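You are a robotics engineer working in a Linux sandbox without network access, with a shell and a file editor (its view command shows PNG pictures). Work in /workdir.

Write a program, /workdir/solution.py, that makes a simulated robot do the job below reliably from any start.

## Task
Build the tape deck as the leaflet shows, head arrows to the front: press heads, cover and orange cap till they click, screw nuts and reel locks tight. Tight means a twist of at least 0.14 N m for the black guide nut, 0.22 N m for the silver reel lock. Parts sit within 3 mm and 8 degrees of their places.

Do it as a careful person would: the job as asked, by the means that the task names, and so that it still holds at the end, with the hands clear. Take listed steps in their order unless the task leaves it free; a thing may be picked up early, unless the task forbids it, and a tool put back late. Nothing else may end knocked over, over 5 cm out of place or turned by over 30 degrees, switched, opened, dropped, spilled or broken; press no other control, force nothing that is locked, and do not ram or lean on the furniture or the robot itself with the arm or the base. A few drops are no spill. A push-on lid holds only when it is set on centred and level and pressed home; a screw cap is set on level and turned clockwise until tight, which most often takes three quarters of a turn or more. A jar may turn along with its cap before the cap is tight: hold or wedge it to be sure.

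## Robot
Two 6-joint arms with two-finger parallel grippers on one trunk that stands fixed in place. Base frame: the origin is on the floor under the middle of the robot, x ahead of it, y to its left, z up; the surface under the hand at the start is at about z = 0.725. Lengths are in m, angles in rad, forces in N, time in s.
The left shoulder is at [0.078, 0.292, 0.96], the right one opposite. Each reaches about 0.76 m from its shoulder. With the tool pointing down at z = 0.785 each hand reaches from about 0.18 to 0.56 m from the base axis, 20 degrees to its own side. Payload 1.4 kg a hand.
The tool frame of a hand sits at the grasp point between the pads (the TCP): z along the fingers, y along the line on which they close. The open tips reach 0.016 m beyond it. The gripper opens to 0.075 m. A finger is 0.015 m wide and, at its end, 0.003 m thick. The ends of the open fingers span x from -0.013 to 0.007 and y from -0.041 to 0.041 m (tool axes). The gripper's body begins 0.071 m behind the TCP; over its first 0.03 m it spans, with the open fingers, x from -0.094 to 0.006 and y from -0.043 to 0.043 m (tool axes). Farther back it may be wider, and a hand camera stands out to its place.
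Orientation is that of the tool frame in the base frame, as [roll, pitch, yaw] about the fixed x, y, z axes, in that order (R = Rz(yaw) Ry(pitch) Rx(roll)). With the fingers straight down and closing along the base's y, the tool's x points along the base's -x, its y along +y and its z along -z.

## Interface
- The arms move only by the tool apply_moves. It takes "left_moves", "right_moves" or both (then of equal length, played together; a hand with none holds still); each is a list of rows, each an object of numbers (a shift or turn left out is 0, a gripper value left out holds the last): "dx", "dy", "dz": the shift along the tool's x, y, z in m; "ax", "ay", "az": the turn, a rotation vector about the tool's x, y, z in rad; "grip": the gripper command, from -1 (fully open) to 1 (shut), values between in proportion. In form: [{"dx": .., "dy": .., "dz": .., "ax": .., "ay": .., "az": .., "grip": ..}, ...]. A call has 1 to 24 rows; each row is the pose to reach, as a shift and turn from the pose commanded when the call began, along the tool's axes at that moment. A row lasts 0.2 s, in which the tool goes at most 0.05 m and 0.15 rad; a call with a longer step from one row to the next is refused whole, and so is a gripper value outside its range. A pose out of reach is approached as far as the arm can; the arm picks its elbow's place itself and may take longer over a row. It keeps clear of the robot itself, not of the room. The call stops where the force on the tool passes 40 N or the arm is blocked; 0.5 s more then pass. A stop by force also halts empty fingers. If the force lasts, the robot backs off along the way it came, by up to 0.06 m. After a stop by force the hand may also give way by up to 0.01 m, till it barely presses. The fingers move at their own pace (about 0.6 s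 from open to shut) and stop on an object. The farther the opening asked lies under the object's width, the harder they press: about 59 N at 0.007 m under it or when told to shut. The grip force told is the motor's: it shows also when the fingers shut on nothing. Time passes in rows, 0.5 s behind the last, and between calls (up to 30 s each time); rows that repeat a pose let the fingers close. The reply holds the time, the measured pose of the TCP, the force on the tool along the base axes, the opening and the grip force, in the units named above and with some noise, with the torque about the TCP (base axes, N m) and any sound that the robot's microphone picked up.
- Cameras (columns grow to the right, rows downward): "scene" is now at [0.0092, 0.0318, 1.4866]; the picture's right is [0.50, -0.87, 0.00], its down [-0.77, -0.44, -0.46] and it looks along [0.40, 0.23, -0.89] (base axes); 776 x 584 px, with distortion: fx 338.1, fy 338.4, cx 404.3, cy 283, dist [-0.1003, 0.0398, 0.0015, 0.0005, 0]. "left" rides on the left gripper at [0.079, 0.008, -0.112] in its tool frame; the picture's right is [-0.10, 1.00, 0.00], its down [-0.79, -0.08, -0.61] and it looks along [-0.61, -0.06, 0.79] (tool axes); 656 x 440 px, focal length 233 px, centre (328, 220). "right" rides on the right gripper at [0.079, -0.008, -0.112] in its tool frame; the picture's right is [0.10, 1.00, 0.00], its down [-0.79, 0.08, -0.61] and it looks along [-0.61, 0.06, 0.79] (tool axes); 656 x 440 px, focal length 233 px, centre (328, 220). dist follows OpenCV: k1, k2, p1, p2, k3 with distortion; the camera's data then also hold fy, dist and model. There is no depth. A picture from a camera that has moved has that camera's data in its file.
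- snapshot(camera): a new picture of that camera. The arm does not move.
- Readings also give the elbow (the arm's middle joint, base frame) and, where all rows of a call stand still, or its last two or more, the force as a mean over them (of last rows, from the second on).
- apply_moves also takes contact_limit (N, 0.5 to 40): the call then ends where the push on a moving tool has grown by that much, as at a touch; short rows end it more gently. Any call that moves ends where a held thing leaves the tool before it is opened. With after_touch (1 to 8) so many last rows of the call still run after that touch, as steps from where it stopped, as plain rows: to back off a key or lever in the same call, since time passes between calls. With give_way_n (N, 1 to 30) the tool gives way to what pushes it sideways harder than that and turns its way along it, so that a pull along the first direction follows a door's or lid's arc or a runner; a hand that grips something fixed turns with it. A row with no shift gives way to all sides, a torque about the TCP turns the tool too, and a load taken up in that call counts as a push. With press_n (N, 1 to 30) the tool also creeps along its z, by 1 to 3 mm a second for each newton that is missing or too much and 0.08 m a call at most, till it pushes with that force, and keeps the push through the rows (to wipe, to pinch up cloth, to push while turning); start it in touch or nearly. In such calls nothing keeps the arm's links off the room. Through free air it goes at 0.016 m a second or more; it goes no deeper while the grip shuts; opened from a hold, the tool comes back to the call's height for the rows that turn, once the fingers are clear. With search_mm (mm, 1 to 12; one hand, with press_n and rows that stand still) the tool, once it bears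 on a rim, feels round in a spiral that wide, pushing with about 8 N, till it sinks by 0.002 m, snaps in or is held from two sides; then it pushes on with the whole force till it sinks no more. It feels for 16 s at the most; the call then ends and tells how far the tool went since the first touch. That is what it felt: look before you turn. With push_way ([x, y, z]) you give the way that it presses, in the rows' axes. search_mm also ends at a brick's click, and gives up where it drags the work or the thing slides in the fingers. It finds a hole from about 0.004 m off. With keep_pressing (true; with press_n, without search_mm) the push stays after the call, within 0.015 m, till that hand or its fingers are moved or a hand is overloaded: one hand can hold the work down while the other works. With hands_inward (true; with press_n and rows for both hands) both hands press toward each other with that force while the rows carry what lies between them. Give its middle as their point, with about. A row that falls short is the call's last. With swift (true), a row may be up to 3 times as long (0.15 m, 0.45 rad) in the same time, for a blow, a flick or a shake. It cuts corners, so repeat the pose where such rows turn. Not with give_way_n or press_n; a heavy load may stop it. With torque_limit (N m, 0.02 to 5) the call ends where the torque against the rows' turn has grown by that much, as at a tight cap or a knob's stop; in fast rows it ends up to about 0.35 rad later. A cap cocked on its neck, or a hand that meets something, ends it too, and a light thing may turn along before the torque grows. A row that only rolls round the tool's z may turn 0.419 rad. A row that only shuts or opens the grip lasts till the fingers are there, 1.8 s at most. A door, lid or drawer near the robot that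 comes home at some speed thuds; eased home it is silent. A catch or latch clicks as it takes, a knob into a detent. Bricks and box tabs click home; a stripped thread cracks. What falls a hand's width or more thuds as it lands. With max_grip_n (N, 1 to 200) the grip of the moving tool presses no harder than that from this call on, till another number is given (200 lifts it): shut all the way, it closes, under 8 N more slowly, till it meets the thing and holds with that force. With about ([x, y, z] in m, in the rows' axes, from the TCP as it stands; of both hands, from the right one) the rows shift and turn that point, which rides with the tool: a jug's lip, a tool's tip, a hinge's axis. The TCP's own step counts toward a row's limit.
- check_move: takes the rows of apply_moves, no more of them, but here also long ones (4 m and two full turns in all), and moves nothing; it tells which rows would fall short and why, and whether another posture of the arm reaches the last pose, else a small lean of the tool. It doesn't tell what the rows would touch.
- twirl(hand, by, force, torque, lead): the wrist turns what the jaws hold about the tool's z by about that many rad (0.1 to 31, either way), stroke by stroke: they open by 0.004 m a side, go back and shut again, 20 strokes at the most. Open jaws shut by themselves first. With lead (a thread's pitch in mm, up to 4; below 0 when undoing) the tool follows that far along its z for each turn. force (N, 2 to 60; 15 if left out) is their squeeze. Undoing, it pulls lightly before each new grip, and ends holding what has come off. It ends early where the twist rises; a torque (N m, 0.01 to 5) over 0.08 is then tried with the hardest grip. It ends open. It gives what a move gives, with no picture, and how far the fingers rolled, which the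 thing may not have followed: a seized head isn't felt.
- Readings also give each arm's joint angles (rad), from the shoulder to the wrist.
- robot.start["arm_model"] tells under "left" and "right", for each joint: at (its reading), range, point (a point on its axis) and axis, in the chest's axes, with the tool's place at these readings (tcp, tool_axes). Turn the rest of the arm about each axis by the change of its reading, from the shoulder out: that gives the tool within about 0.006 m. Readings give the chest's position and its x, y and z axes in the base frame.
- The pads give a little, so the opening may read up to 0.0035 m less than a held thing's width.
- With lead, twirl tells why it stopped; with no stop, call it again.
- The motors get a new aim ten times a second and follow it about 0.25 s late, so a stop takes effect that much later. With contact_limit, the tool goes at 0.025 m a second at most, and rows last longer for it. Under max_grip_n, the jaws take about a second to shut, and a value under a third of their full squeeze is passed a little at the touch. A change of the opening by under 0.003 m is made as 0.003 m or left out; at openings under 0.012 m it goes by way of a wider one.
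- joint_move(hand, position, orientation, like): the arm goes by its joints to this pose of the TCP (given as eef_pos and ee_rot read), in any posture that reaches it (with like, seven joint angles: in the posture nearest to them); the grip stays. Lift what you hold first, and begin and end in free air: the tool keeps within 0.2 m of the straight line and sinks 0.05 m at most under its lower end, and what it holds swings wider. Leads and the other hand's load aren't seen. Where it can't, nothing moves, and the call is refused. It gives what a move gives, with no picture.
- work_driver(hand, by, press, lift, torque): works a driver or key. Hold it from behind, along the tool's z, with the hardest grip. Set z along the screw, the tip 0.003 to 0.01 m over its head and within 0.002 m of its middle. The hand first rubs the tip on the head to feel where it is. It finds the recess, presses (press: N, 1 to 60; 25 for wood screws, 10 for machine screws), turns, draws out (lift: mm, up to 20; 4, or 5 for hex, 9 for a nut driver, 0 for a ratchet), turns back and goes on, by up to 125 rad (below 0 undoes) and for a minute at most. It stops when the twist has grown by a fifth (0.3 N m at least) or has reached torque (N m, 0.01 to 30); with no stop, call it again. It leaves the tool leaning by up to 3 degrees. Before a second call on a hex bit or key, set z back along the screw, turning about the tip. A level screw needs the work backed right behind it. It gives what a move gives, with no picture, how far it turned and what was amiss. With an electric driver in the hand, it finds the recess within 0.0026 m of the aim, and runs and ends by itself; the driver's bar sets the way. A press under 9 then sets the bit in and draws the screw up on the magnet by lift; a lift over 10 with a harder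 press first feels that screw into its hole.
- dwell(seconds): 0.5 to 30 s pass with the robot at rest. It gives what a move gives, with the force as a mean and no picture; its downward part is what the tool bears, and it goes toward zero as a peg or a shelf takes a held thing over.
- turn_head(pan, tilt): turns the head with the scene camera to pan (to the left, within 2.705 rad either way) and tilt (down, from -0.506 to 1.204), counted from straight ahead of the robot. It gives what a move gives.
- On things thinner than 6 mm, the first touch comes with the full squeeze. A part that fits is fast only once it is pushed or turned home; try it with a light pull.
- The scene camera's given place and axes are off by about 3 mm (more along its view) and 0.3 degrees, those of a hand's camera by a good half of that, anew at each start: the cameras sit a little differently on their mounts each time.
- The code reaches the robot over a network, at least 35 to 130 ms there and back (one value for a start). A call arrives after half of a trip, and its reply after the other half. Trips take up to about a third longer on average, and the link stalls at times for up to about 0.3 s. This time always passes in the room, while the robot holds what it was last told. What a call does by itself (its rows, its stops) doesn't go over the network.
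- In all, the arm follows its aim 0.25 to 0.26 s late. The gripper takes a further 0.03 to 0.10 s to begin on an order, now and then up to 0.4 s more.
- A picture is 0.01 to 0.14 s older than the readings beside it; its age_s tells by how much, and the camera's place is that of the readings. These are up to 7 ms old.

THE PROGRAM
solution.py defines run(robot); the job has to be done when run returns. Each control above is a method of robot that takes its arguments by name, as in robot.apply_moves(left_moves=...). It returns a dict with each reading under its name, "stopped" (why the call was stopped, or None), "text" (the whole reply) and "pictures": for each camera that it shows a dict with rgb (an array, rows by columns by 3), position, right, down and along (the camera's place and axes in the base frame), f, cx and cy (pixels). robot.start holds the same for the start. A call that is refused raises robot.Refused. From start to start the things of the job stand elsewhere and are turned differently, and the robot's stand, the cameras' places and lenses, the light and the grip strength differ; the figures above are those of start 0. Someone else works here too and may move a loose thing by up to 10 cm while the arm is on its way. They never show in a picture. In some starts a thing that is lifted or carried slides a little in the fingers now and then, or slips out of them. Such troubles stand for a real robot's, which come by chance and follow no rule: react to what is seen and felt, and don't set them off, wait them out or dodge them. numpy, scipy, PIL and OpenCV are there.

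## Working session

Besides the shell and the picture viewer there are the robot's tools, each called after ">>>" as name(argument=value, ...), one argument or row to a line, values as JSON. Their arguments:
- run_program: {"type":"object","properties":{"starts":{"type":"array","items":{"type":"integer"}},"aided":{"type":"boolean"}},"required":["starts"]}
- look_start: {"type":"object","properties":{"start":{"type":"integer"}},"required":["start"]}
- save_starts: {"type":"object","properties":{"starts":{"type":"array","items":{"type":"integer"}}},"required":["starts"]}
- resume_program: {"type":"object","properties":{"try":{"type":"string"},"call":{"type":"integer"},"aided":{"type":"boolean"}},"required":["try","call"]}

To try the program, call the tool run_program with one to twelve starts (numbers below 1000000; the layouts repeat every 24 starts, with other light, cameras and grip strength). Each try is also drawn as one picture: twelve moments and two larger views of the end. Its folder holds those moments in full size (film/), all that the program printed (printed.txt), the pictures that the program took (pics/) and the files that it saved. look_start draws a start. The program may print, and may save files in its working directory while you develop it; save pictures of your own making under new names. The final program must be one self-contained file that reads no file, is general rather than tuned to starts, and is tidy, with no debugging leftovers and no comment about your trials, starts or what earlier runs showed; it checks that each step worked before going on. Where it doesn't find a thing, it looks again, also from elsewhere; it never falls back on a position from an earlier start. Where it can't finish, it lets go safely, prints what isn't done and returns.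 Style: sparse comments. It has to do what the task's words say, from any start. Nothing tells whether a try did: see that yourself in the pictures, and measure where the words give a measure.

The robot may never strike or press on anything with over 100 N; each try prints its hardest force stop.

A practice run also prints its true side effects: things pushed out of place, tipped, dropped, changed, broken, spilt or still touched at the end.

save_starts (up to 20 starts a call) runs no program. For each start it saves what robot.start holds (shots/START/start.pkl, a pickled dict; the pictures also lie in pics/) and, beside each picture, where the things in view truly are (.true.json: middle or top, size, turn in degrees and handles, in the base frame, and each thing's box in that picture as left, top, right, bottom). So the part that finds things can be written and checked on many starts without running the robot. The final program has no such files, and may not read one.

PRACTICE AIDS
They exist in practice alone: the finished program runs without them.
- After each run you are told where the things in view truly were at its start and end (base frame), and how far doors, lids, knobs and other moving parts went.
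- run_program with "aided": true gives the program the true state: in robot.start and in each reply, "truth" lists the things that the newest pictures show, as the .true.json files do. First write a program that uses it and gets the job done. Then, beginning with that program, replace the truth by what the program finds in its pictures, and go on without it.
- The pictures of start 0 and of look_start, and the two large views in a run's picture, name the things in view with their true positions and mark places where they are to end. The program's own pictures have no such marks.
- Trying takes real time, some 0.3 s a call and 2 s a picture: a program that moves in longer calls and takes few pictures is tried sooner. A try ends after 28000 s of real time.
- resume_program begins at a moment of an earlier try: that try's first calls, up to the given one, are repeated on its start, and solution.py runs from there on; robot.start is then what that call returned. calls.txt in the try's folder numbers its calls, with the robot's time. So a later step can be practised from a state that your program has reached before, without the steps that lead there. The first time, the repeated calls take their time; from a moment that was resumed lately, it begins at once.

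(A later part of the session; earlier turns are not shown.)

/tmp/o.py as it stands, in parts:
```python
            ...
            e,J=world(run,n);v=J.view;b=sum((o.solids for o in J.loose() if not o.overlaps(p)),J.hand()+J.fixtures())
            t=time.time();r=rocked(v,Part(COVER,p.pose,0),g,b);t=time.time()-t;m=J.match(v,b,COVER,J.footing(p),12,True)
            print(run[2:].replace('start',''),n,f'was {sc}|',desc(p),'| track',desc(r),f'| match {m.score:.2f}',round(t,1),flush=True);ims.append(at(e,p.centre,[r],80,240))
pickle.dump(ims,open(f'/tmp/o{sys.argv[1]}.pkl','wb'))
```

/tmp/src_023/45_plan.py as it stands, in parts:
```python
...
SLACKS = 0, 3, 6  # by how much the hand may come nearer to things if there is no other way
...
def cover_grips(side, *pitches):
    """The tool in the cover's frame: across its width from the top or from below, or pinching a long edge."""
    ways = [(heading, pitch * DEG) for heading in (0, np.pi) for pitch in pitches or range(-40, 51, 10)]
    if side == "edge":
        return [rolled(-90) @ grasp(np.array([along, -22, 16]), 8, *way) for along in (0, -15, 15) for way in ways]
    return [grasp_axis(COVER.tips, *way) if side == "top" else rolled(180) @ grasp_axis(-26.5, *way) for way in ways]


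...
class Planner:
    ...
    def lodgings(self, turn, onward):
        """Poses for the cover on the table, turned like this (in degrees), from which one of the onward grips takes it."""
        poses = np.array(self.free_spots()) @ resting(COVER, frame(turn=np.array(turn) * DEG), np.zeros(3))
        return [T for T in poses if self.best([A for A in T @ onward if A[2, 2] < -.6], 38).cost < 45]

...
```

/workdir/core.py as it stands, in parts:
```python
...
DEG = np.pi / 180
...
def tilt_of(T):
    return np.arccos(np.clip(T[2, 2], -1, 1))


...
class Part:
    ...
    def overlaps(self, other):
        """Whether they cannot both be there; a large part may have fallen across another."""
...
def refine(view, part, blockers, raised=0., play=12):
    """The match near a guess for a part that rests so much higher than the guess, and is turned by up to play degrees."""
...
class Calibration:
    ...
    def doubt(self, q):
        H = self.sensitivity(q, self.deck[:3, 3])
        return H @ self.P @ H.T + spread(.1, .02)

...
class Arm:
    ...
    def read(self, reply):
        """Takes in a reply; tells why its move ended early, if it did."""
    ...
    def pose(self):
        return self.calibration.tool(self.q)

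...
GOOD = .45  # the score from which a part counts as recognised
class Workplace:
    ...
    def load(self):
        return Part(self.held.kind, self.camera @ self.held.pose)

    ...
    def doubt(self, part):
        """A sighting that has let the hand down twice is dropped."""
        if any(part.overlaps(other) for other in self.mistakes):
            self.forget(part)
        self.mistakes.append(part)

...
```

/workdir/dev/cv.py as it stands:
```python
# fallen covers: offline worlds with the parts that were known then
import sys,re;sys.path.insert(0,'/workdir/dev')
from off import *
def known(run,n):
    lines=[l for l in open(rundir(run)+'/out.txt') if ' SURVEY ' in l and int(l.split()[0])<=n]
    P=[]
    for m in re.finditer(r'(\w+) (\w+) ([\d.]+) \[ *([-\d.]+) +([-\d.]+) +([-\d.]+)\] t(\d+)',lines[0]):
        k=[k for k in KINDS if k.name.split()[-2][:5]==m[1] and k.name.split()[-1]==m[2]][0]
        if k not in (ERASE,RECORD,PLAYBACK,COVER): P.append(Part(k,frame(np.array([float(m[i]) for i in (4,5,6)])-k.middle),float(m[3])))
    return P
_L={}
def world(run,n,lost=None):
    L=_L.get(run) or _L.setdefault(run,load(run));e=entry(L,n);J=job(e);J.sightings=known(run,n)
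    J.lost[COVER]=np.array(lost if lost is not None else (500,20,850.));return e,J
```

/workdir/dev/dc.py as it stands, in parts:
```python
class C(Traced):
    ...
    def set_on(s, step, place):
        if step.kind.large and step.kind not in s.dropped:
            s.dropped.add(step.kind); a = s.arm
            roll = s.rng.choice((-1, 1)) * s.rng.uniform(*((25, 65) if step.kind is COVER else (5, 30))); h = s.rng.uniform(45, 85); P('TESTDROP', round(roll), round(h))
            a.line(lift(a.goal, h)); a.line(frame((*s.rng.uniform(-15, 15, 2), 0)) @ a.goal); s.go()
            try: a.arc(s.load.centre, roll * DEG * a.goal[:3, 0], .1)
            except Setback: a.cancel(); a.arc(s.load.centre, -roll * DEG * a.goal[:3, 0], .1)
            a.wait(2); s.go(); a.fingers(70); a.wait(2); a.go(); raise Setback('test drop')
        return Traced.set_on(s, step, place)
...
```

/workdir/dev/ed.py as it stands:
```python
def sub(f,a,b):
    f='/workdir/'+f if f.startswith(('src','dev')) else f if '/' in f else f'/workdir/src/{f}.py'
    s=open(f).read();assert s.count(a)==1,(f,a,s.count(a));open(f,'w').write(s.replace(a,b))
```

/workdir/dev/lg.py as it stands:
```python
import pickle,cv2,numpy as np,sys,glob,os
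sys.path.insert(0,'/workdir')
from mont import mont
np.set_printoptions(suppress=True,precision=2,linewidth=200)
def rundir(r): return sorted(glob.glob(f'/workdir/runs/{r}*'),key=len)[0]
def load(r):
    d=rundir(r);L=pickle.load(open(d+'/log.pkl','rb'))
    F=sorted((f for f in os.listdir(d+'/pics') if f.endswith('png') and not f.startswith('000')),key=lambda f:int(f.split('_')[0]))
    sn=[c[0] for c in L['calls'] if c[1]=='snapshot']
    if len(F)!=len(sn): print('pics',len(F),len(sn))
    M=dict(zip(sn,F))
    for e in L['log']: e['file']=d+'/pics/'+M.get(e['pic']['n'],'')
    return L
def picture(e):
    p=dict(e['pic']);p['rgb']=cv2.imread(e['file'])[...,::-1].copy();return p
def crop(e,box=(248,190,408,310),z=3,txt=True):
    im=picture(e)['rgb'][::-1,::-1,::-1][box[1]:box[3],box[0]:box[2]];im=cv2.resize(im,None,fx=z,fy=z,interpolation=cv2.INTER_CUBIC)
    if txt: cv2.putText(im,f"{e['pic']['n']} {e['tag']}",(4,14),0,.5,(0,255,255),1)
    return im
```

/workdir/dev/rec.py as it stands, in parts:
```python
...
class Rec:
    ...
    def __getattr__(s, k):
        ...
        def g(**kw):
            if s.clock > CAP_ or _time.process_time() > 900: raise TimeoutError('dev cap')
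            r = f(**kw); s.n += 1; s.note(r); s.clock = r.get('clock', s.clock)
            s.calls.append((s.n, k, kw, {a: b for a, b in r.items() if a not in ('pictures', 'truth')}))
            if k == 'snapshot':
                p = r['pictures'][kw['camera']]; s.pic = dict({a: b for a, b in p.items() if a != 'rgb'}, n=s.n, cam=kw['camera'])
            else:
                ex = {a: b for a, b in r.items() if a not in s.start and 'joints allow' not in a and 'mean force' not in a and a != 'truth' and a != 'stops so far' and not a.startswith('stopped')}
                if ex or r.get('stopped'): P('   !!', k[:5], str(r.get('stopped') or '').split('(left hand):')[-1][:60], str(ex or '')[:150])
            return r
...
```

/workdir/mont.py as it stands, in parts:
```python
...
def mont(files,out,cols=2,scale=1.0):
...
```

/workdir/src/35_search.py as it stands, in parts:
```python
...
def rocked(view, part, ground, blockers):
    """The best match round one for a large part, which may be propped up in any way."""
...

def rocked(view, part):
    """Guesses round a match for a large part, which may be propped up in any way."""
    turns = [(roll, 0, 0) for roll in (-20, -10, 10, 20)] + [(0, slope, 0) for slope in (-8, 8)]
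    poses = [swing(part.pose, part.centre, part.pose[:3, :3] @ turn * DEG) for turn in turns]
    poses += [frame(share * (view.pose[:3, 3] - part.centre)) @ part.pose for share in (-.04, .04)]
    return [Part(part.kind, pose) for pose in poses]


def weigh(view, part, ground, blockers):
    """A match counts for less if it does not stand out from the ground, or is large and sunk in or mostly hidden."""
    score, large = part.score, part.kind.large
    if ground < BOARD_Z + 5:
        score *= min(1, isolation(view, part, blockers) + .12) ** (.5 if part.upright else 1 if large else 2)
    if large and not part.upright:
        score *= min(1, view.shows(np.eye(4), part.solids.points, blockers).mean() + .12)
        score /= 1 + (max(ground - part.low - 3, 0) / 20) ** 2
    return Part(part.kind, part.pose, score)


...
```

View /workdir/v/a.png

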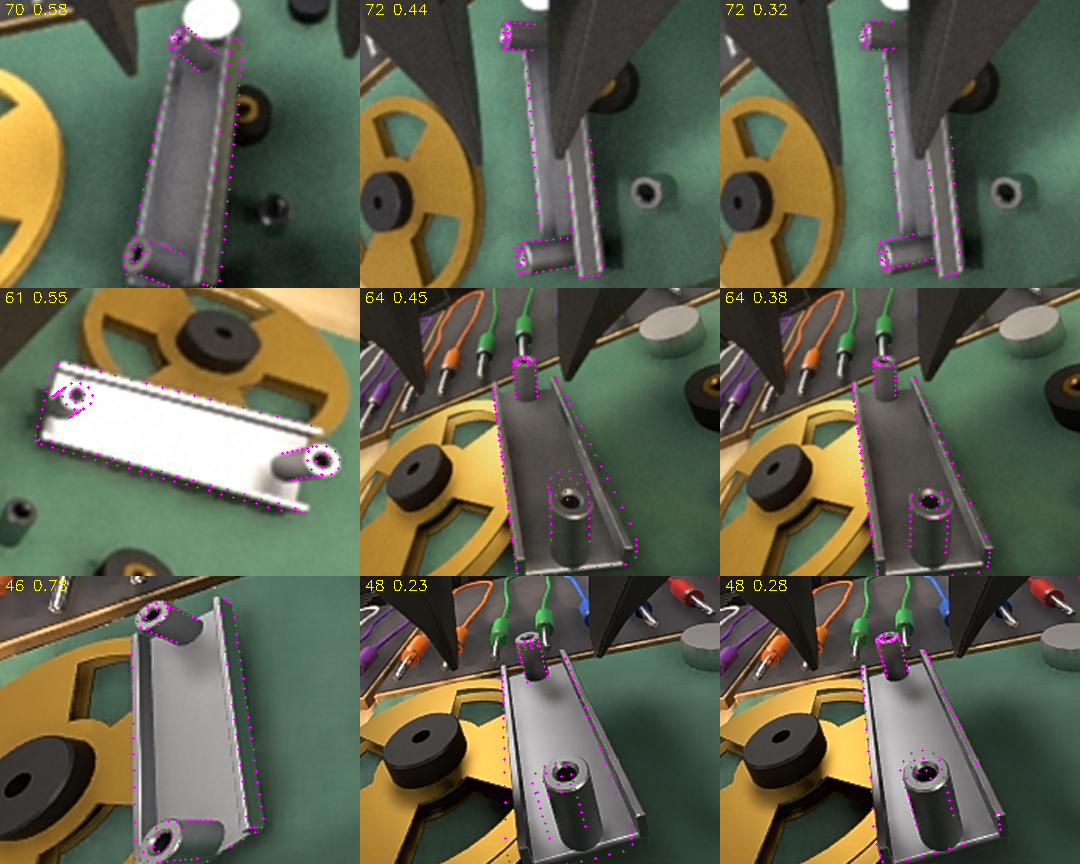

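```bash
cd /workdir && python - <<'E'
s=open('src/35_search.py').read()
a=s.index("def rocked(view, part):");b=s.index("def weigh(")
open('src/35_search.py','w').write(s[:a]+s[b:])
E
./build.sh dc; (python /tmp/o.py 0 > /tmp/o0 2>&1 & python /tmp/o.py 1 > /tmp/o1 2>&1; wait); cat /tmp/o0 /tmp/o1 | sed 's/\. */ /g;s/0 \([0-9][0-9]\)/.\1/g; s/yaw //g; s/ low [0-9]*//g;s/roll /r/g;s/slope /s/g' | tr -s ' ' | cut -c1-140; python - <<'E'
import sys,pickle;sys.path.insert(0,'/workdir')
from mont import mont
mont(pickle.load(open('/tmp/o0.pkl','rb'))+pickle.load(open('/tmp/o1.pkl','rb')),'/workdir/v/a.png',6)
E
```

```text
3_34 72 was .57| .55 [491 26 757 ] -111 r149 s1 | track .31 [493 26 757 ] -115 r145 s5 | match .33 0 6
3_36 48 was .77| .78 [553 -4 756 ] -84 r-179 s3 | track .33 [550 -7 757 ] -83 r-179 s3 | match .36 0 6
023_start36 80 no rebuild .45 [553 -3 758 ] .00 [553 -3 751 ] 0 r0 s0
2_8 43 was .67| .65 [491 17 755 ] -115 r153 s1 | track .43 [491 19 759 ] -115 r147 s-0 | match .40 0 6
2_8 52 was .52| .42 [ 618 -141 743 ] 90 r116 s2 | track .16 [ 631 -131 754 ] 92 r88 s3 | match .24 0 6
022_start8 83 no rebuild 0 5 [372 -85 760 ] .40 [ 356 -134 771 ] 88 r13 s1
2_.68 was .44| .32 [ 616 -149 749 ] 90 r114 s-2 | track .12 [ 628 -143 751 ] 76 r102 s-6 | match .16 0 6
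2_23 44 was .69| .82 [573 -7.757 ] 58 r-6 s8 | track .56 [569 -74 758 ] 55 r-8 s5 | match .55 0 7
2_23 55 was .47| .42 [464 -61 762 ] 26 r120 s-5 | track .21 [455 -65 759 ] 36 r122 s2 | match .12 0 6
3_33 46 was .74| .76 [522 7.751 ] 97 r54 s1 | track .32 [523 71 750 ] 96 r45 s4 | match .33 0 6
3_17 64 was .55| .55 [527 4 759 ] 101 r151 s-0 | track .34 [528 -3 753 ] 100 r153 s-2 | match .35 0 7
2_2 63 was .61| .69 [527 2.759 ] 82 r163 s1 | track .40 [526 17 756 ] 81 r162 s0 | match .41 0 5
2_2 92 was .56| .63 [25.38.738 ] -93 r-179 s0 | track .73 [249 38.738 ] -93 r-180 s0 | match .76 0 6
2_2 122 was .79| .82 [329 551 743 ] -0 r180 s5 | track .49 [329 551 744 ] -0 r177 s6 | match .63 0 6
2_3 52 was .69| .47 [496 29 750 ] 50 r175 s-6 | track .49 [496 33 758 ] 53 r-175 s-7 | match .41 0 5
2_3 71 was .58| .63 [249 32.742 ] -96 r-178 s1 | track .78 [25.321 738 ] -95 r-180 s-0 | match .79 0 6
2_3 113 was .69| .71 [327 553 742 ] 1 r-177 s4 | track .57 [334 549 743 ] 0 r176 s9 | match .24 0 7
2_11 49 was .74| .89 [493 48 753 ] -101 r44 s-1 | track .78 [494 48 761 ] -102 r55 s-2 | match .41 0 6
3_3.57 was .56| .58 [537 63 762 ] 90 r161 s-6 | track .51 [537 62 761 ] 91 r162 s-5 | match .53 0 6
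3_29 49 was .78| .78 [523 27 755 ] 97 r157 s-2 | track .28 [521 23 755 ] 98 r158 s-1 | match .29 0 6
```

View /workdir/v/a.png

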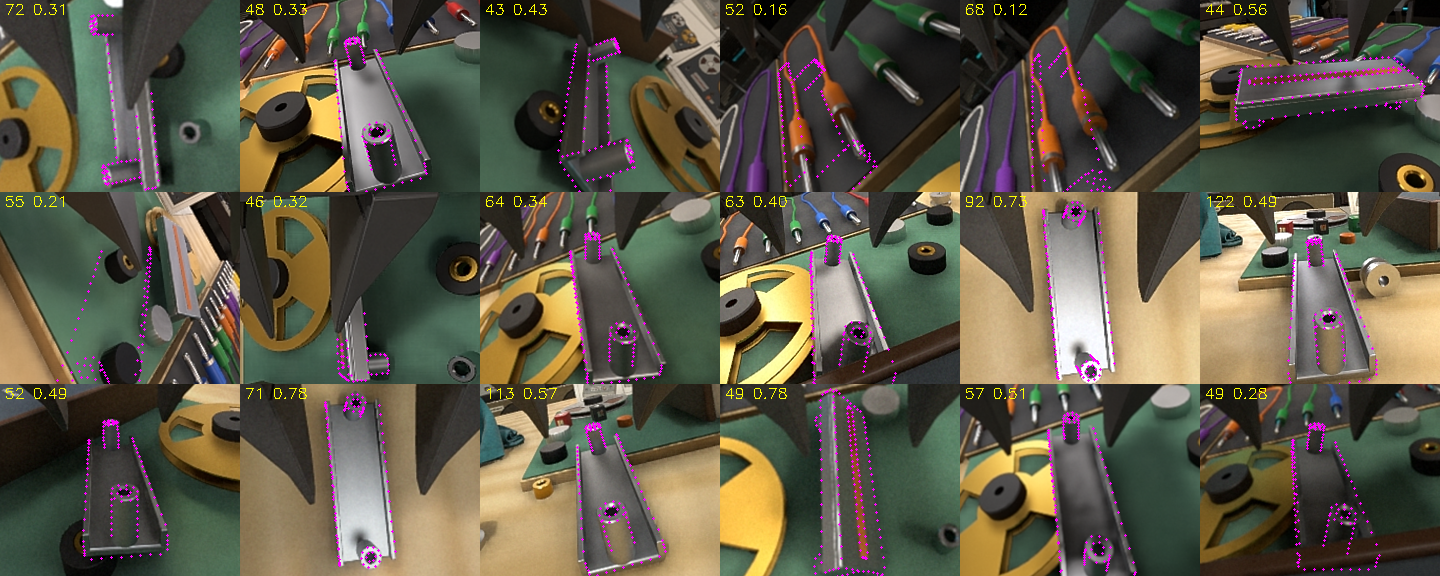

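```bash
cd /workdir && sed -i "s/m=J.match(v,b,COVER,J.footing(p),12,True)/m=refine(v,r,b)/; s/f'was {sc}|',desc(p),'| track',desc(r),f'| match {m.score:.2f}',round(t,1)/f'{r.score:.2f} raw {m.score:.2f};'/" /tmp/o.py; (python /tmp/o.py 0 > /tmp/o0 2>&1 & python /tmp/o.py 1 > /tmp/o1 2>&1; wait); cat /tmp/o0 /tmp/o1 | grep -v rebuild | tr '\n' ' '; python dev/show.py wide 023_start34 116 124 127 131
```

```text
3_34 72 0.31 raw 0.45; 3_36 48 0.33 raw 0.60; 2_8 43 0.43 raw 0.54; 2_8 52 0.16 raw 0.24; 2_0 68 0.12 raw 0.18; 2_23 44 0.56 raw 0.82; 2_23 55 0.21 raw 0.28; 3_33 46 0.32 raw 0.71; 3_17 64 0.34 raw 0.53; 2_2 63 0.40 raw 0.68; 2_2 92 0.73 raw 0.73; 2_2 122 0.49 raw 0.58; 2_3 52 0.49 raw 0.57; 2_3 71 0.78 raw 0.76; 2_3 113 0.57 raw 0.61; 2_11 49 0.78 raw 0.78; 3_30 57 0.51 raw 0.73; 3_29 49 0.28 raw 0.61; 
```

View /workdir/v/a.png

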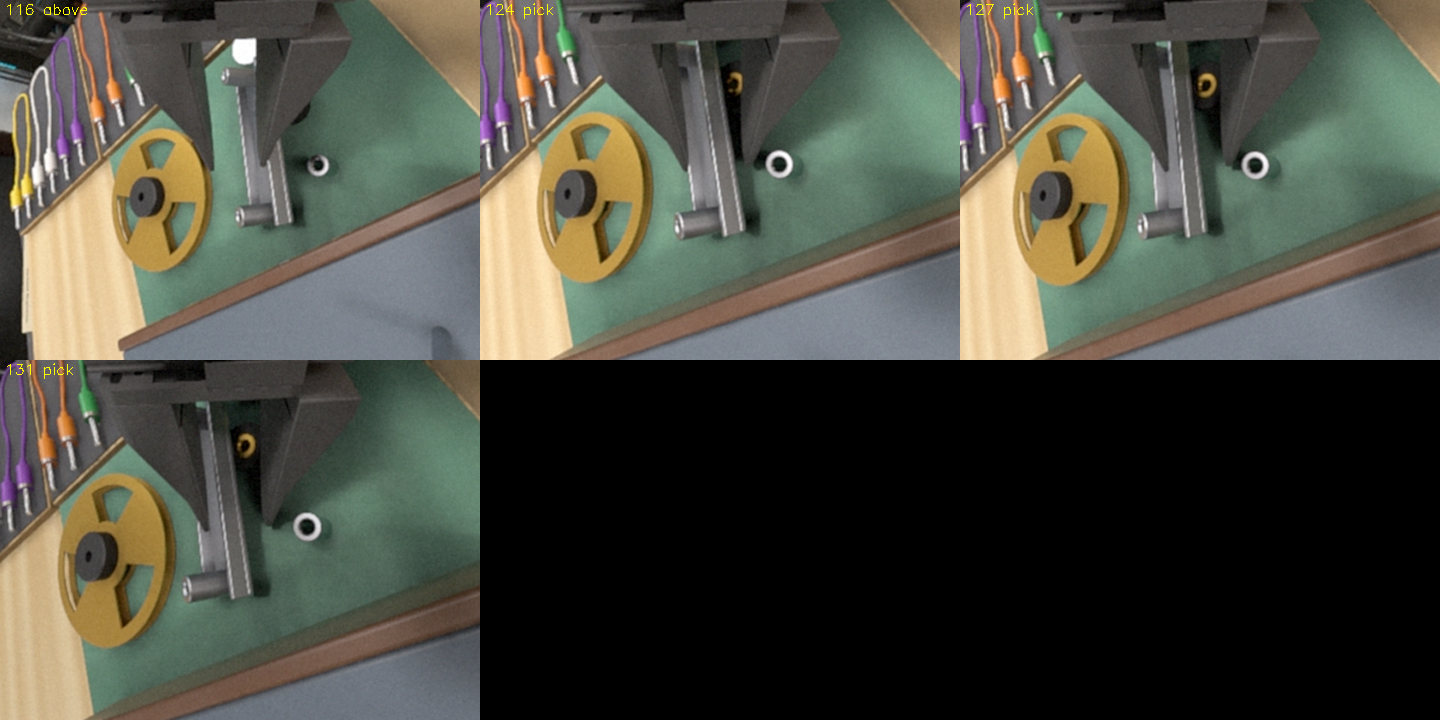

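```bash
cd /workdir && python - <<'E'
import sys,re;sys.path.insert(0,'/workdir/dev')
from ed import sub
sub('35_search','''def propped(''','''def follow(view, part, blockers):
    """A large part near where it was seen before, however much of it is hidden now."""
    return refine(view, rocked(view, Part(part.kind, part.pose, 0), part.low, blockers), blockers)


def propped(''')
sub('50_look','''        if part.kind.large and part.score > GOOD > found.score:  # much of it may be hidden from here
            found = refine(view, part, blockers)
            found.score = min(found.score, part.score) * (found.score > GOOD)
''','''        if part.kind.large and part.score > GOOD > found.score:
            found = follow(view, part, blockers)
            found.score = part.score * (found.score > .38)
''')
sub('60_job','''guess.low, 2)
''','''guess.low, 2)
        if part.kind.large and not part.upright and part.score < .4:
            part = follow(self.view, guess, blockers)
''')
sub('50_look','''        """A sighting that has let the hand down twice is dropped."""
        if any(part.overlaps(other) for other in self.mistakes):''','''        """A sighting that has let the hand down twice is dropped, unless it is past doubt."""
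        if part.kind.large and part.score > GOOD:
            return
        if any(part.overlaps(other) for other in self.mistakes):''')
sub('45_plan','''        ways = [(cover_grips("below") + cover_grips("edge"), ends),''','''        tilt, last = tilt_of(self.part.pose) / DEG, self.slack == SLACKS[-1]
        edges = cover_grips("edge") if tilt < 135 else []
        ways = [(cover_grips("below") + edges, ends),''')
sub('45_plan','''                (cover_grips("edge"), self.lodgings((48, 0, 0), cover_grips("edge", 40)))]''','''                (edges, self.lodgings((48, 0, 0), cover_grips("edge", 40)))]''')
sub('45_plan','''        last = self.slack == SLACKS[-1]
        if abs(self.part.pose[2, 0]) > .8 or tilt_of(self.part.pose) < 38 * DEG:''','''        if abs(self.part.pose[2, 0]) > .8 or tilt < 38:''')
sub('45_plan','''            ways.append(upright)
''','''            ways += [(cover_grips("edge"), ends), upright]
''')
E
sed -i "s/a.go(); raise Setback('test drop')/a.go(); s.lose(step.kind, s.load.centre); s.held = None; raise Setback('test drop')/" dev/drop.py dev/dc.py; sed -i 's/process_time() > 900/process_time() > 1400/' dev/rec.py; ./build.sh dc; sed -n '/def turn_cover/,/return next/p' src/45_plan.py; cat /tmp/c.py | cut -c1-250
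```

```text
    def turn_cover(self):
        """A fallen cover is stood on its end, and from there on its legs; else it is brought out into the open."""
        ends = [T for tip in (92.5, -92.5) for T in self.lodgings((0, tip, 0), cover_grips("top", 40, 50))]
        tilt, last = tilt_of(self.part.pose) / DEG, self.slack == SLACKS[-1]
        edges = cover_grips("edge") if tilt < 135 else []
        ways = [(cover_grips("below") + edges, ends),
                (cover_grips("below"), self.lodgings((180, 0, 0), cover_grips("below", 40))),
                (edges, self.lodgings((48, 0, 0), cover_grips("edge", 40)))]
        upright = cover_grips("top"), self.lodgings((0, 0, 0), cover_grips("top", 20))
        if abs(self.part.pose[2, 0]) > .8 or tilt < 38:
            ways = [upright] + ways * last
        elif last:
            ways += [(cover_grips("edge"), ends), upright]
        return next((holds for holds in (self.transfer(*way) for way in ways) if holds[0]), (None, None))
import sys;sys.path.insert(0,'/workdir/dev')
from cv import *
def mk(c,yaw,roll,slope): 
    R=spin(yaw*DEG)@frame(turn=(0,-slope*DEG,0))@rolled(roll);return Part(COVER,frame(c)@R@frame(-COVER.middle))
def chain(J,c):
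    cal=J.arm.calibration;s='';t0=time.time()
    for k in range(5):
        pl=J.planner(c);r=pl.holds(LEAFLET[3])
        if not r: s+=' NONE';break
        take,place,d=r;T=place.pose@inv(take.pose)@c.pose;g=inv(c.pose)@take.pose
        s+=f" | s{pl.slack} {take.cost:.0f} o{take.opening:.0f} p{pitch_of(take.pose)/DEG:.0f} r{np.arcsin(take.pose[2,1])/DEG:.0f} > {place.cost:.0f} t{tilt_of(T)/DEG:.0f} e{abs(T[2,0]):.0f}"+(' V' if pl.part_unseen(take.pose)>15 else '')
        if d: break
        if abs(T[2,0])<.5 and .3<tilt_of(T)<1.3: T=resting(COVER,spin(yaw_of(T))@rolled(np.sign(T[2,1])*48),np.array([*put(T,COVER.middle)[:2],725]))
        c=Part(COVER,T);J.arm.q=cal.reading(place.pose)
    return s+f' {time.time()-t0:.0f}s'
if __name__=='__main__':
  for run,n,a in (('018_start11',123,((472,48,758),-88,133,1)),('019_start7',117,((528,4,759),90,88,0)),('021_start2',154,((475,34,759),-84,125,0)),('021_start1',102,((557,5,756),122,27,-8)),('021_start22',149,((485,44,758),-86,150,2))):
    e,J=world(run,n);print(run,chain(J,mk(*a)),flush=True)
```

```bash
cd /workdir; ls; cat build.sh; wc src/*.py; cat src/10_base.py src/20_models.py
```

```text
build.sh
cal.pkl
calib_data.py
core.py
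dev
dm.py
dm2.py
dm3.py
geo.py
kfit.py
kin.py
mont.py
ortho.py
pics
runs
sfm.py
shots
solution.py
src
start0
t1.py
t2.py
tab.py
v
#!/bin/bash
cd /workdir; cat src/[0-9]*.py > core.py
if [ -n "$1" ]; then cat core.py dev/rec.py dev/trace.py dev/$1.py > solution.py; else cp core.py solution.py; fi
python -c "import ast;ast.parse(open('solution.py').read())"
   137    512   4130 src/10_base.py
   319   2196  15558 src/20_models.py
   181   1210   9752 src/30_vision.py
   219   1426  11005 src/35_search.py
   350   1744  14546 src/40_arm.py
   242   1807  13847 src/45_plan.py
   299   1727  15170 src/50_look.py
   399   1881  17533 src/60_job.py
  2146  12503 101541 total
"""Builds the tape deck. Lengths are in mm, angles in rad, poses are 4x4 matrices in the base frame."""
import copy
from functools import cached_property, partial

import cv2
import numpy as np
from scipy.ndimage import gaussian_filter1d
from scipy.spatial import ConvexHull
from scipy.spatial.transform import Rotation

DEG = np.pi / 180
UP = np.array([0., 0., 1.])
TABLE_Z, BOARD_Z, DECK_Z = 725., 737., 787.


class Setback(Exception):
    """Something went wrong that another attempt may get past."""


# ---------------------------------------------------------------- geometry

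def frame(at=(0, 0, 0), turn=(0, 0, 0)):
    T = np.eye(4)
    T[:3, :3] = cv2.Rodrigues(np.array(turn, float))[0]
    T[:3, 3] = at
    return T


def spin(angle, at=(0, 0, 0)):
    return frame(at, (0, 0, angle))


def rolled(degrees):
    return frame(turn=(degrees * DEG, 0, 0))


def inv(T):
    return np.linalg.inv(T)


def put(T, points):
    return np.asarray(points, float) @ T[:3, :3].T + T[:3, 3]


def twist(A, B):
    """Shift and turn from pose A to pose B, in the axes they are given in."""
    return np.r_[B[:3, 3] - A[:3, 3], Rotation.from_matrix(B[:3, :3] @ A[:3, :3].T).as_rotvec()]


def nudge(T, step):
    moved = frame(T[:3, 3] + step[:3], step[3:])
    moved[:3, :3] = moved[:3, :3] @ T[:3, :3]
    return moved


def lift(T, height):
    return frame((0, 0, height)) @ T


def swing(T, centre, turn):
    return frame(centre, turn) @ frame(-np.asarray(centre)) @ T


def norm(v):
    return np.linalg.norm(v, axis=-1)


def wrap(angle):
    return (angle + np.pi) % (2 * np.pi) - np.pi


def yaw_of(T):
    return np.arctan2(T[1, 0], T[0, 0])


def tilt_of(T):
    return np.arccos(np.clip(T[2, 2], -1, 1))


def circle(n):
    a = (np.arange(n) + .5) * 2 * np.pi / n
    return np.c_[np.cos(a), np.sin(a), np.zeros(n)]


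def corners(xs, ys, zs):
    return np.array([(x, y, z) for x in xs for y in ys for z in zs], float)


class Solids:
    """Convex pieces, as bounding planes and as points on their edges."""
    FACES = 20

    def __init__(self, planes=None, points=None):
        self.planes = np.zeros((0, self.FACES, 4)) if planes is None else planes
        self.points = np.zeros((0, 3)) if points is None else points

    @classmethod
    def hull(cls, points, spacing=14):
        points = np.asarray(points, float)
        planes = np.unique(ConvexHull(points).equations.round(4), axis=0)
        on = np.abs(points @ planes[:, :3].T + planes[:, 3]) < .05
        outline = [points]
        for i, j in zip(*np.nonzero(np.triu(on.astype(int) @ on.T >= 2, 1))):
            outline.append(np.linspace(points[i], points[j], int(norm(points[i] - points[j]) / spacing) + 2)[1:-1])
        return cls(np.resize(planes, (1, cls.FACES, 4)), np.vstack(outline))

    def __add__(self, other):
        return Solids(np.concatenate([self.planes, other.planes]), np.vstack([self.points, other.points]))

    def at(self, T):
        return Solids(self.planes @ inv(T), put(T, self.points))

    def distance(self, points):
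        if not len(self.planes) or not len(points):
            return np.inf
        return (self.planes[..., :3] @ points.T + self.planes[..., 3:]).max(1).min()

    def clearance(self, other):
        return min(self.distance(other.points), other.distance(self.points))

    def top(self, points):
        """The height of the highest piece over or under each point."""
        heights = np.zeros(len(points))
        for planes in self.planes:
            rise = planes[:, 2] + 1e-9
            cut = -(points[:, :2] @ planes[:, :2].T + planes[:, 3]) / rise
            high, low = cut[:, rise > 0].min(1), cut[:, rise < 0].max(1)
            heights = np.where(high > low, np.maximum(heights, high), heights)
        return heights

    def hides(self, eye, points, margin):
        start = (self.planes[..., :3] @ eye + self.planes[..., 3] - margin)[..., None]
        slope = self.planes[..., :3] @ (points - eye).T + 1e-9
        cut = -start / slope
        enter = np.where(slope < 0, cut, 0).max(1)
        return (enter < np.minimum(np.where(slope > 0, cut, 1).min(1), 1)).any(0)



# ---------------------------------------------------------------- shapes

# How the colour changes across an edge, from its outer to its inner side.
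ANY = np.zeros(3)
BRIGHT = np.array([.3, .5, .2])
DARK = -BRIGHT
WARM = np.array([1., 0., -1.])
RED = np.array([1., -1., 0.])

# Hues as log(red / green) and log(green / blue), in light under which the deck's top has the colour SLATE.
HUES = {"grey": (.05, .06), "slate": (-.04, -.03), "board": (-.28, .22), "wood": (.19, .35), "green": (-.6, .52),
        "red": (1.05, .14), "brass": (.25, .68), "orange": (.6, .62), "brown": (.4, .3), "pink": (.55, .1),
        "teal": (-.7, -.05)}
MIRRORS = {"grey": 1, "steel": 1, "brass": 1, "ground": -1}  # metal shows its own hue only where it mirrors the sky
SLATE = np.array([87., 91., 94.])


class Shape:
    """Solids, with the edges (point, tangent, outward, tint, spread) and painted faces that a camera finds."""

    def __init__(self):
        self.solids = Solids()
        self.edges = np.zeros((0, 13))
        self.faces = {}
        self.drums = []
        self.words = []

    @staticmethod
    def rows(points, tangent, out, tint, spread):
        n = len(points)
        return np.column_stack([points] + [np.broadcast_to(v, (n, 3)) for v in (tangent, out, tint)]
                               + [np.full(n, spread)])

    @classmethod
    def stretch(cls, a, b, out, tint, spread, n):
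        a, b = np.array(a, float), np.array(b, float)
        return cls.rows(a + (np.arange(n)[:, None] + .5) / n * (b - a), (b - a) / norm(b - a), out, tint, spread)

    def line(self, a, b, out, tint, n, spread=1.):
        self.edges = np.vstack([self.edges, self.stretch(a, b, out, tint, spread, n)])

    def outline(self, points, z, tint, step, spread=1.):
        """A closed polygon, counter-clockwise."""
        points = np.c_[points, np.full(len(points), z)]
        for a, b in zip(points, np.roll(points, -1, 0)):
            along = (b - a) / norm(b - a)
            self.line(a + along, b - along, np.cross(along, UP), tint, max(1, round(norm(b - a) / step)), spread)

    def ring(self, r, z, tint, at=(0, 0), n=32, spread=1.):
        out = circle(n)
        self.edges = np.vstack([self.edges, self.rows(r * out + (*at, z), np.cross(UP, out), out, tint, spread)])

    def face(self, paint, points, normal=UP):
        rows = np.c_[points, np.broadcast_to(normal, np.shape(points))]
        self.faces[paint] = np.vstack([self.faces.get(paint, np.zeros((0, 6))), rows])

    def drum(self, r, low, high, sides=None, at=(0, 0), rims=False):
        """Its edges are its sides, if they have a tint, and with rims those parts of them that are contours."""
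        self.solids += Solids.hull(np.vstack([r * circle(16) + (*at, z) for z in (low, high)]))
        if sides is not None:
            self.drums.append((np.array([*at, 0.]), r, low, high, sides, rims))

    def block(self, xs, ys, zs):
        self.solids += Solids.hull(corners(xs, ys, zs))

    def carrying(self, solids):
        """This shape with something standing on it."""
        both = copy.copy(self)
        both.solids, both.edges = self.solids + solids, self.edges[solids.top(self.edges) == 0]
        both.faces = {paint: face[solids.top(face) == 0] for paint, face in self.faces.items()}
        return both

    def seen_from(self, eye):
        edges = [self.edges]
        for centre, r, low, high, tint, rims in self.drums:
            d = (eye - centre)[:2]
            if rims:
                out = circle(32)
                for z, way, spread in ((low, -1, 1.5), (high, 1, 1)):
                    contour = (out[:, :2] @ d > r) != (way * (eye[2] - z) > 0)
                    edges.append(self.rows(centre + r * out + z * UP, np.cross(UP, out), out, tint, spread)[contour])
            if norm(d) > max(1.2 * r, .25 * abs(eye[2] - high)):
                for side in (1, -1):
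                    a = np.arctan2(d[1], d[0]) + side * np.arccos(r / norm(d))
                    out = np.array([np.cos(a), np.sin(a), 0])
                    foot = centre + r * out
                    edges.append(self.stretch(foot + (low + 1.5) * UP, foot + (high - 1.5) * UP, out, tint, 1.3,
                                              max(2, round((high - low) / 3.5))))
        return np.vstack(edges)


def rectangle(x0, x1, y0, y1):
    return [(x0, y0), (x1, y0), (x1, y1), (x0, y1)]


# Places on the deck: x to the right and y to the back as seen from its front, z up from its top.
PEGS = [(-60, -70), (-30, -70), (0, -70)]
COVER_PINS = [(-79, -70), (19, -70)]
CAPSTAN, PINCH_PIN = (56, -58), (64, -86)
POSTS = [(-130, -72), (130, -72)]
SPINDLES = [(-83, 45), (83, 45)]
PAINT = .7


def deck_shape():
    s = Shape()
    s.block((-173, 173), (-124, 118.4), (BOARD_Z - DECK_Z, PAINT))
    s.face("slate", np.vstack([corners(range(-156, 157, 12), (0, 111), [PAINT]),
                               corners((-158, 158), range(-104, 112, 12), [PAINT])]))
    s.face("orange", corners(range(-160, 161, 10), [-113], [PAINT]))
    s.line((-160, -115.2, PAINT), (160, -115.2, PAINT), (0, -1, 0), WARM, 40)
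    s.line((-160, -111, PAINT), (160, -111, PAINT), (0, 1, 0), WARM, 40)
    s.line((-160, 118.4, PAINT), (160, 118.4, PAINT), (0, 1, 0), ANY, 30, 1.5)
    for side in (1, -1):
        s.line((165 * side, -107, PAINT), (165 * side, 113, PAINT), (-side, 0, 0), WARM, 30, 1.5)
    for at in SPINDLES:
        s.drum(29.8, 0, 11.7, at=at)
        s.face("black", 24 * circle(12) + (*at, 11.7))
        s.ring(29.8, PAINT, DARK, at, 36)
        s.ring(29.8, 11.7, DARK, at, 36)
        s.drum(3.8, 12, 44, ANY, at)
    for at in POSTS:
        s.drum(2.9, 0, 35, ANY, at)
    s.block((-85.6, 25.8), (-88.8, -51.2), (0, 6))
    s.outline(rectangle(-85.6, 25.8, -88.8, -51.2), 6, BRIGHT, 5, 1.5)
    for x, y in PEGS:
        s.block((x - 4.9, x + 4.9), (y - 5.9, y + 5.9), (6, 12.2))
        s.outline(rectangle(x - 4.9, x + 4.9, y - 5.9, y + 5.9), 12.2, ANY, 3.5)
    for at in COVER_PINS:
        s.drum(2.45, 6, 15, ANY, at)
    s.drum(9.7, 0, 6, at=CAPSTAN)
    s.ring(9.7, 5.9, WARM, CAPSTAN, 20)
    s.drum(2.9, 6, 30, ANY, CAPSTAN)
    s.block((57, 102), (-92, -78), (0, 7))
    s.drum(2.9, 7, 32, ANY, PINCH_PIN)
    # lettering: its centre of brightness and half size
    s.words = [(-96.25, -28.7, 18, 7), (99.6, -28.9, 21, 7), (-60, -97.9, 15, 6.5), (-30.75, -97.8, 11, 6.5),
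               (-.7, -97.8, 13, 6.5), (1.4, 103.8, 21, 9)]
    return s


def board_shape():
    s = Shape()
    s.block((-150, 150), (-350, 350), (-40, 0))
    s.outline(rectangle(-148.5, 148.5, -348.5, 348.5), 0, -RED, 8)
    return s


DECK, BOARD = deck_shape(), board_shape()
TABLE = Solids.hull(corners((100, 1200), (-1200, 1200), (TABLE_Z - 100, TABLE_Z)))
BODY = Solids.hull(corners((0, 170), (-470, 470), (600, 870))) + Solids.hull(corners((0, 125), (-470, 470), (870, 1100)))
STAND = Solids.hull([(x + 172 + z / 5, y, z) for x in (0, 100) for y in (-260, 260) for z in (-12, 300)])

FINGER = [(-7.5, 0, 16), (7, 0, 16), (-7.5, 3, 16), (7, 3, 16), (7, 0, -57), (7, 20, -57), (7, 20, -48),
          (-55, 0, -32), (-78, 0, -45), (-78, 0, -57), (-78, 20, -57), (-78, 20, -48)]
FINGERS = [Solids.hull(np.array(FINGER) * (1, side, 1), 5) for side in (1, -1)]
PALM = (Solids.hull(corners((-94, 6), (-46, 46), (-100, -57)))
        + Solids.hull(corners((-74, -14), (-30, 30), (-240, -100))))
CAMERA_BOX = Solids.hull(corners((0, 98), (-22, 22), (-135, -105)))


def gripper(opening):
    return FINGERS[0].at(frame((0, opening / 2, 0))) + FINGERS[1].at(frame((0, -opening / 2, 0))) + PALM


def fingertips(T, opening):
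    return put(T, corners((-7.5, 7), (-opening / 2 - 2, opening / 2 + 2), [16]))


def head_shape(paint):
    s = Shape()
    plan = [(8.9, 10.7), (-8.9, 10.7), (-8.9, -8), (-5, -10.1), (0, -10.7), (5, -10.1), (8.9, -8)]
    s.solids += Solids.hull([(x, y, z) for x, y in plan for z in (0, 20.8)])
    for z, way in ((0, -1), (20.8, 1)):
        s.outline(plan, z, ANY, 3, 1.5)
        s.face(paint, np.vstack([corners((-7, 7), (-6, 0, 5), [z]), corners((-6, 0, 6), [8.5], [z])]), way * UP)
        s.face(paint, corners([8.9 * way], (-5, 1, 8), (3, 10, 18)), (way, 0, 0))
        s.face(paint, corners((-6, 6), [10.3 * way], (3, 10, 18)), (0, way, 0))
    for x, y in plan[:3] + plan[-1:]:
        s.line((x, y, 2), (x, y, 19), (np.sign(x), np.sign(y), 0), ANY, 5, 1.5)
    s.outline([(4.3, 2.7), (-4.3, 2.7), (0, -7.3)], 21, BRIGHT, 1.6, .7)
    s.face("steel", [(-1.3, .7, 21), (1.3, .7, 21), (0, -.5, 21), (0, -2.5, 21)])
    s.outline(rectangle(-5.5, 5.5, -6.5, 6.5), 0, DARK, 2.5)
    return s


def cover_shape():
    s = Shape()
    s.block((-56, 56), (-19, 19), (26, 28))
    s.outline(rectangle(-56, 56, -19, 19), 28, ANY, 5, 1.8)
    s.outline(rectangle(-50, 50, -3, 3), 28, WARM, 4)
    s.face("grey", corners(range(-52, 53, 13), (-14, 14), [28]))
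    s.face("grey", corners(range(-39, 40, 13), (-10, 10), [26]), -UP)
    s.face("orange", corners(range(-48, 49, 8), [0], [28]))
    for side in (-1, 1):
        s.line((50 * side, -2, 28), (50 * side, 2, 28), (side, 0, 0), WARM, 4)
        s.face("grey", corners([56 * side], range(-15, 16, 6), [27]), (side, 0, 0))
        s.block((-56, 56), (16.5 * side, 19 * side), (16.3, 26))
        s.line((-55, 19 * side, 16.3), (55, 19 * side, 16.3), (0, side, 0), ANY, 16, 1.8)
        s.face("grey", corners(range(-52, 53, 13), [19 * side], [22]), (0, side, 0))
        s.drum(6.1, 0, 26, ANY, (49 * side, 0))
        s.ring(6.1, 0, ANY, (49 * side, 0), 10, 1.5)
        s.ring(2.9, 0, DARK, (49 * side, 0), 6, 1.3)
        s.face("grey", 6.1 * circle(8) + (49 * side, 0, 9), circle(8))
        for x in (-56, 56):
            s.line((x, 19 * side, 17), (x, 19 * side, 27), (np.sign(x), 0, 0), ANY, 4, 1.5)
    return s


def round_shape(r, height, paint, tint=ANY, bore=None, faint=False):
    """With faint, its ends hardly stand out from its side."""
    s = Shape()
    s.drum(r, 0, height, tint, rims=faint)
    s.face(paint, np.vstack([r * circle(12) + (0, 0, z * height) for z in (.25, .75)]), np.vstack([circle(12)] * 2))
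    for z, way in ((0, -1), (height, 1)):
        if not faint:
            s.ring(r, z, ANY, spread=1 if z else 1.5)
        s.face(paint, (r * .75 if bore is None else max(r * .75, (r + bore) / 2)) * circle(12) + (0, 0, z), way * UP)
        if bore:
            s.ring(bore, z, DARK, n=16, spread=1.3)
    if not bore:
        s.face("plain", 3.8 * circle(8) + (0, 0, height))
        s.ring(3.5, 0, ANY, n=16)
    return s


def pinch_shape():
    s = round_shape(14, 14, "black", bore=3.4)
    for z, way in ((0, -1), (14, 1)):
        s.ring(7, z, WARM, n=24)
        s.face("brass", 5.3 * circle(8) + (0, 0, z), way * UP)
    return s


def roller_shape():
    s = Shape()
    s.drum(10.8, 3.3, 12.7, ANY)
    for r, z in ((13, 1.6), (10.8, 8), (13, 14.4)):
        s.face("steel", r * circle(24) + (0, 0, z), circle(24))
    for inner, outer, way in ((3.3, 0, -1), (12.7, 16, 1)):
        s.drum(13, *sorted((inner, outer)))
        s.ring(13, outer, ANY)
        s.ring(13, inner, ANY, spread=1.5)
        s.ring(3.7, outer, ANY, n=16, spread=.8)
        for paint in ("steel", "ground"):
            s.face(paint, 9.5 * circle(12) + (0, 0, outer), way * UP)
    return s


def reel_shape(paint):
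    s = Shape()
    s.drum(63.5, 0, 10)
    s.ring(63.5, 10, ANY, n=80, spread=1.5)
    s.face(paint, 58.5 * circle(24) + (0, 0, 10))
    s.drum(18, 10, 22, DARK, rims=True)
    s.face("black", 13 * circle(12) + (0, 0, 22))
    s.face("black", 18 * circle(24) + (0, 0, 16), circle(24))
    s.ring(4.3, 22, DARK, n=16)
    return s


class Kind:
    """A sort of part. Its frame lies in the middle of its foot, with the deck's axes once it is in place."""

    def __init__(self, name, shape, size, tips, turns=None, reversible=False, rolls=None, widths=None):
        self.name, self.shape, self.size = name, shape, np.array(size, float)
        self.widths = np.array(widths or size)  # what it measures along each axis where the fingers take it
        self.middle = self.size[2] / 2 * UP
        self.tips = tips  # how far above the foot the fingertips stay
        self.turns = turns  # the turns about its axis that leave it the same; all if None
        self.reversible = reversible
        self.radius = norm(shape.solids.points[:, :2]).max()
        self.bulk = Solids.hull(corners(*np.outer(size, (-.5, .5))) + self.middle) if turns else shape.solids
        yaws = np.arange(0, 360, 15) * DEG
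        self.standing = [np.eye(4)] if turns is None else [spin(yaw) for yaw in yaws[:24 // len(turns)]]
        self.large = self.radius > 30
        tips = [(0, 90, 0), (0, -90, 0), (90, 0, 0), (-90, 0, 0), (0, 180, 0)][:5 if turns else 1]
        if self.large:
            tips = [(roll, 0, 0) for roll in rolls] + tips[:1 if turns else 0]
            yaws = np.arange(0, 360, 7.5 if turns else 30) * DEG
        self.fallen = [spin(yaw) @ frame(turn=np.array(tip) * DEG) for tip in tips for yaw in yaws]
        if not (self.large or turns or reversible):
            self.fallen.append(frame(turn=(0, np.pi, 0)))
        self.leaning = [spin(yaw) @ frame(turn=(0, 45 * DEG, 0)) for yaw in yaws if not (self.large or turns)]


ERASE, RECORD, PLAYBACK = (Kind(f"{paint} {name} head", head_shape(paint), (18, 21.5, 21), 9, [0])
                           for paint, name in (("black", "erase"), ("red", "record"), ("green", "playback")))
COVER = Kind("head cover", cover_shape(), (112, 38, 28), 16, [0, np.pi], rolls=(25, 50, 75, 95, 115, 135, 155, 175),
             widths=(12.2, 38, 11.7))
SLEEVE = Kind("capstan sleeve", round_shape(6.1, 22, "grey", bore=3.4), (12, 12, 22), 8, reversible=True)
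PINCH = Kind("rubber pinch roller", pinch_shape(), (28, 28, 14), 3, reversible=True)
CAP = Kind("orange roller cap", round_shape(9.6, 10, "orange", WARM, faint=True), (19, 19, 10), 3.5)
SPACER = Kind("brass spacer", round_shape(7, 10, "brass", bore=3.4), (14, 14, 10), 3.5, reversible=True)
ROLLER = Kind("guide roller", roller_shape(), (26, 26, 16), 1, reversible=True)
NUT = Kind("black guide nut", round_shape(12.4, 13, "black", faint=True), (25, 25, 13), 4)
SILVER_REEL = Kind("full silver reel", reel_shape("steel"), (36, 36, 22), 11.5, rolls=(10, 22))
GOLD_REEL = Kind("empty gold reel", reel_shape("brass"), (36, 36, 22), 11.5, rolls=(10, 22))
LOCK = Kind("silver reel lock", round_shape(15.4, 14, "steel"), (31, 31, 14), 4)


class Step:
    """A part's place on the deck, the length of the pin that stands above it, and how the part is fixed."""

    def __init__(self, kind, at, seat, pin, fixing=None, torque=0):
        self.kind, self.seat, self.pin, self.fixing, self.torque = kind, frame((*at, seat)), pin, fixing, torque
        self.hover = 17. if kind is COVER else 6.  # how far over its pin it is lined up; the cover has to clear the heads


LEAFLET = ([Step(kind, at, 6, 6, "click") for kind, at in zip((ERASE, RECORD, PLAYBACK), PEGS)]
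           + [Step(COVER, np.mean(COVER_PINS, 0), 6, 9, "click"),
              Step(SLEEVE, CAPSTAN, 6, 24), Step(PINCH, PINCH_PIN, 10, 22), Step(CAP, PINCH_PIN, 24, 8, "click")]
           + [Step(SPACER, at, 0, 35) for at in POSTS] + [Step(ROLLER, at, 10, 25) for at in POSTS]
           + [Step(NUT, at, 26, 9, "screw", .14) for at in POSTS]
           + [Step(kind, at, 12, 32) for kind, at in zip((SILVER_REEL, GOLD_REEL), SPINDLES)]
           + [Step(LOCK, at, 34, 10, "screw", .22) for at in SPINDLES])
KINDS = sorted({step.kind for step in LEAFLET}, key=lambda kind: (-kind.radius, kind.name))
```

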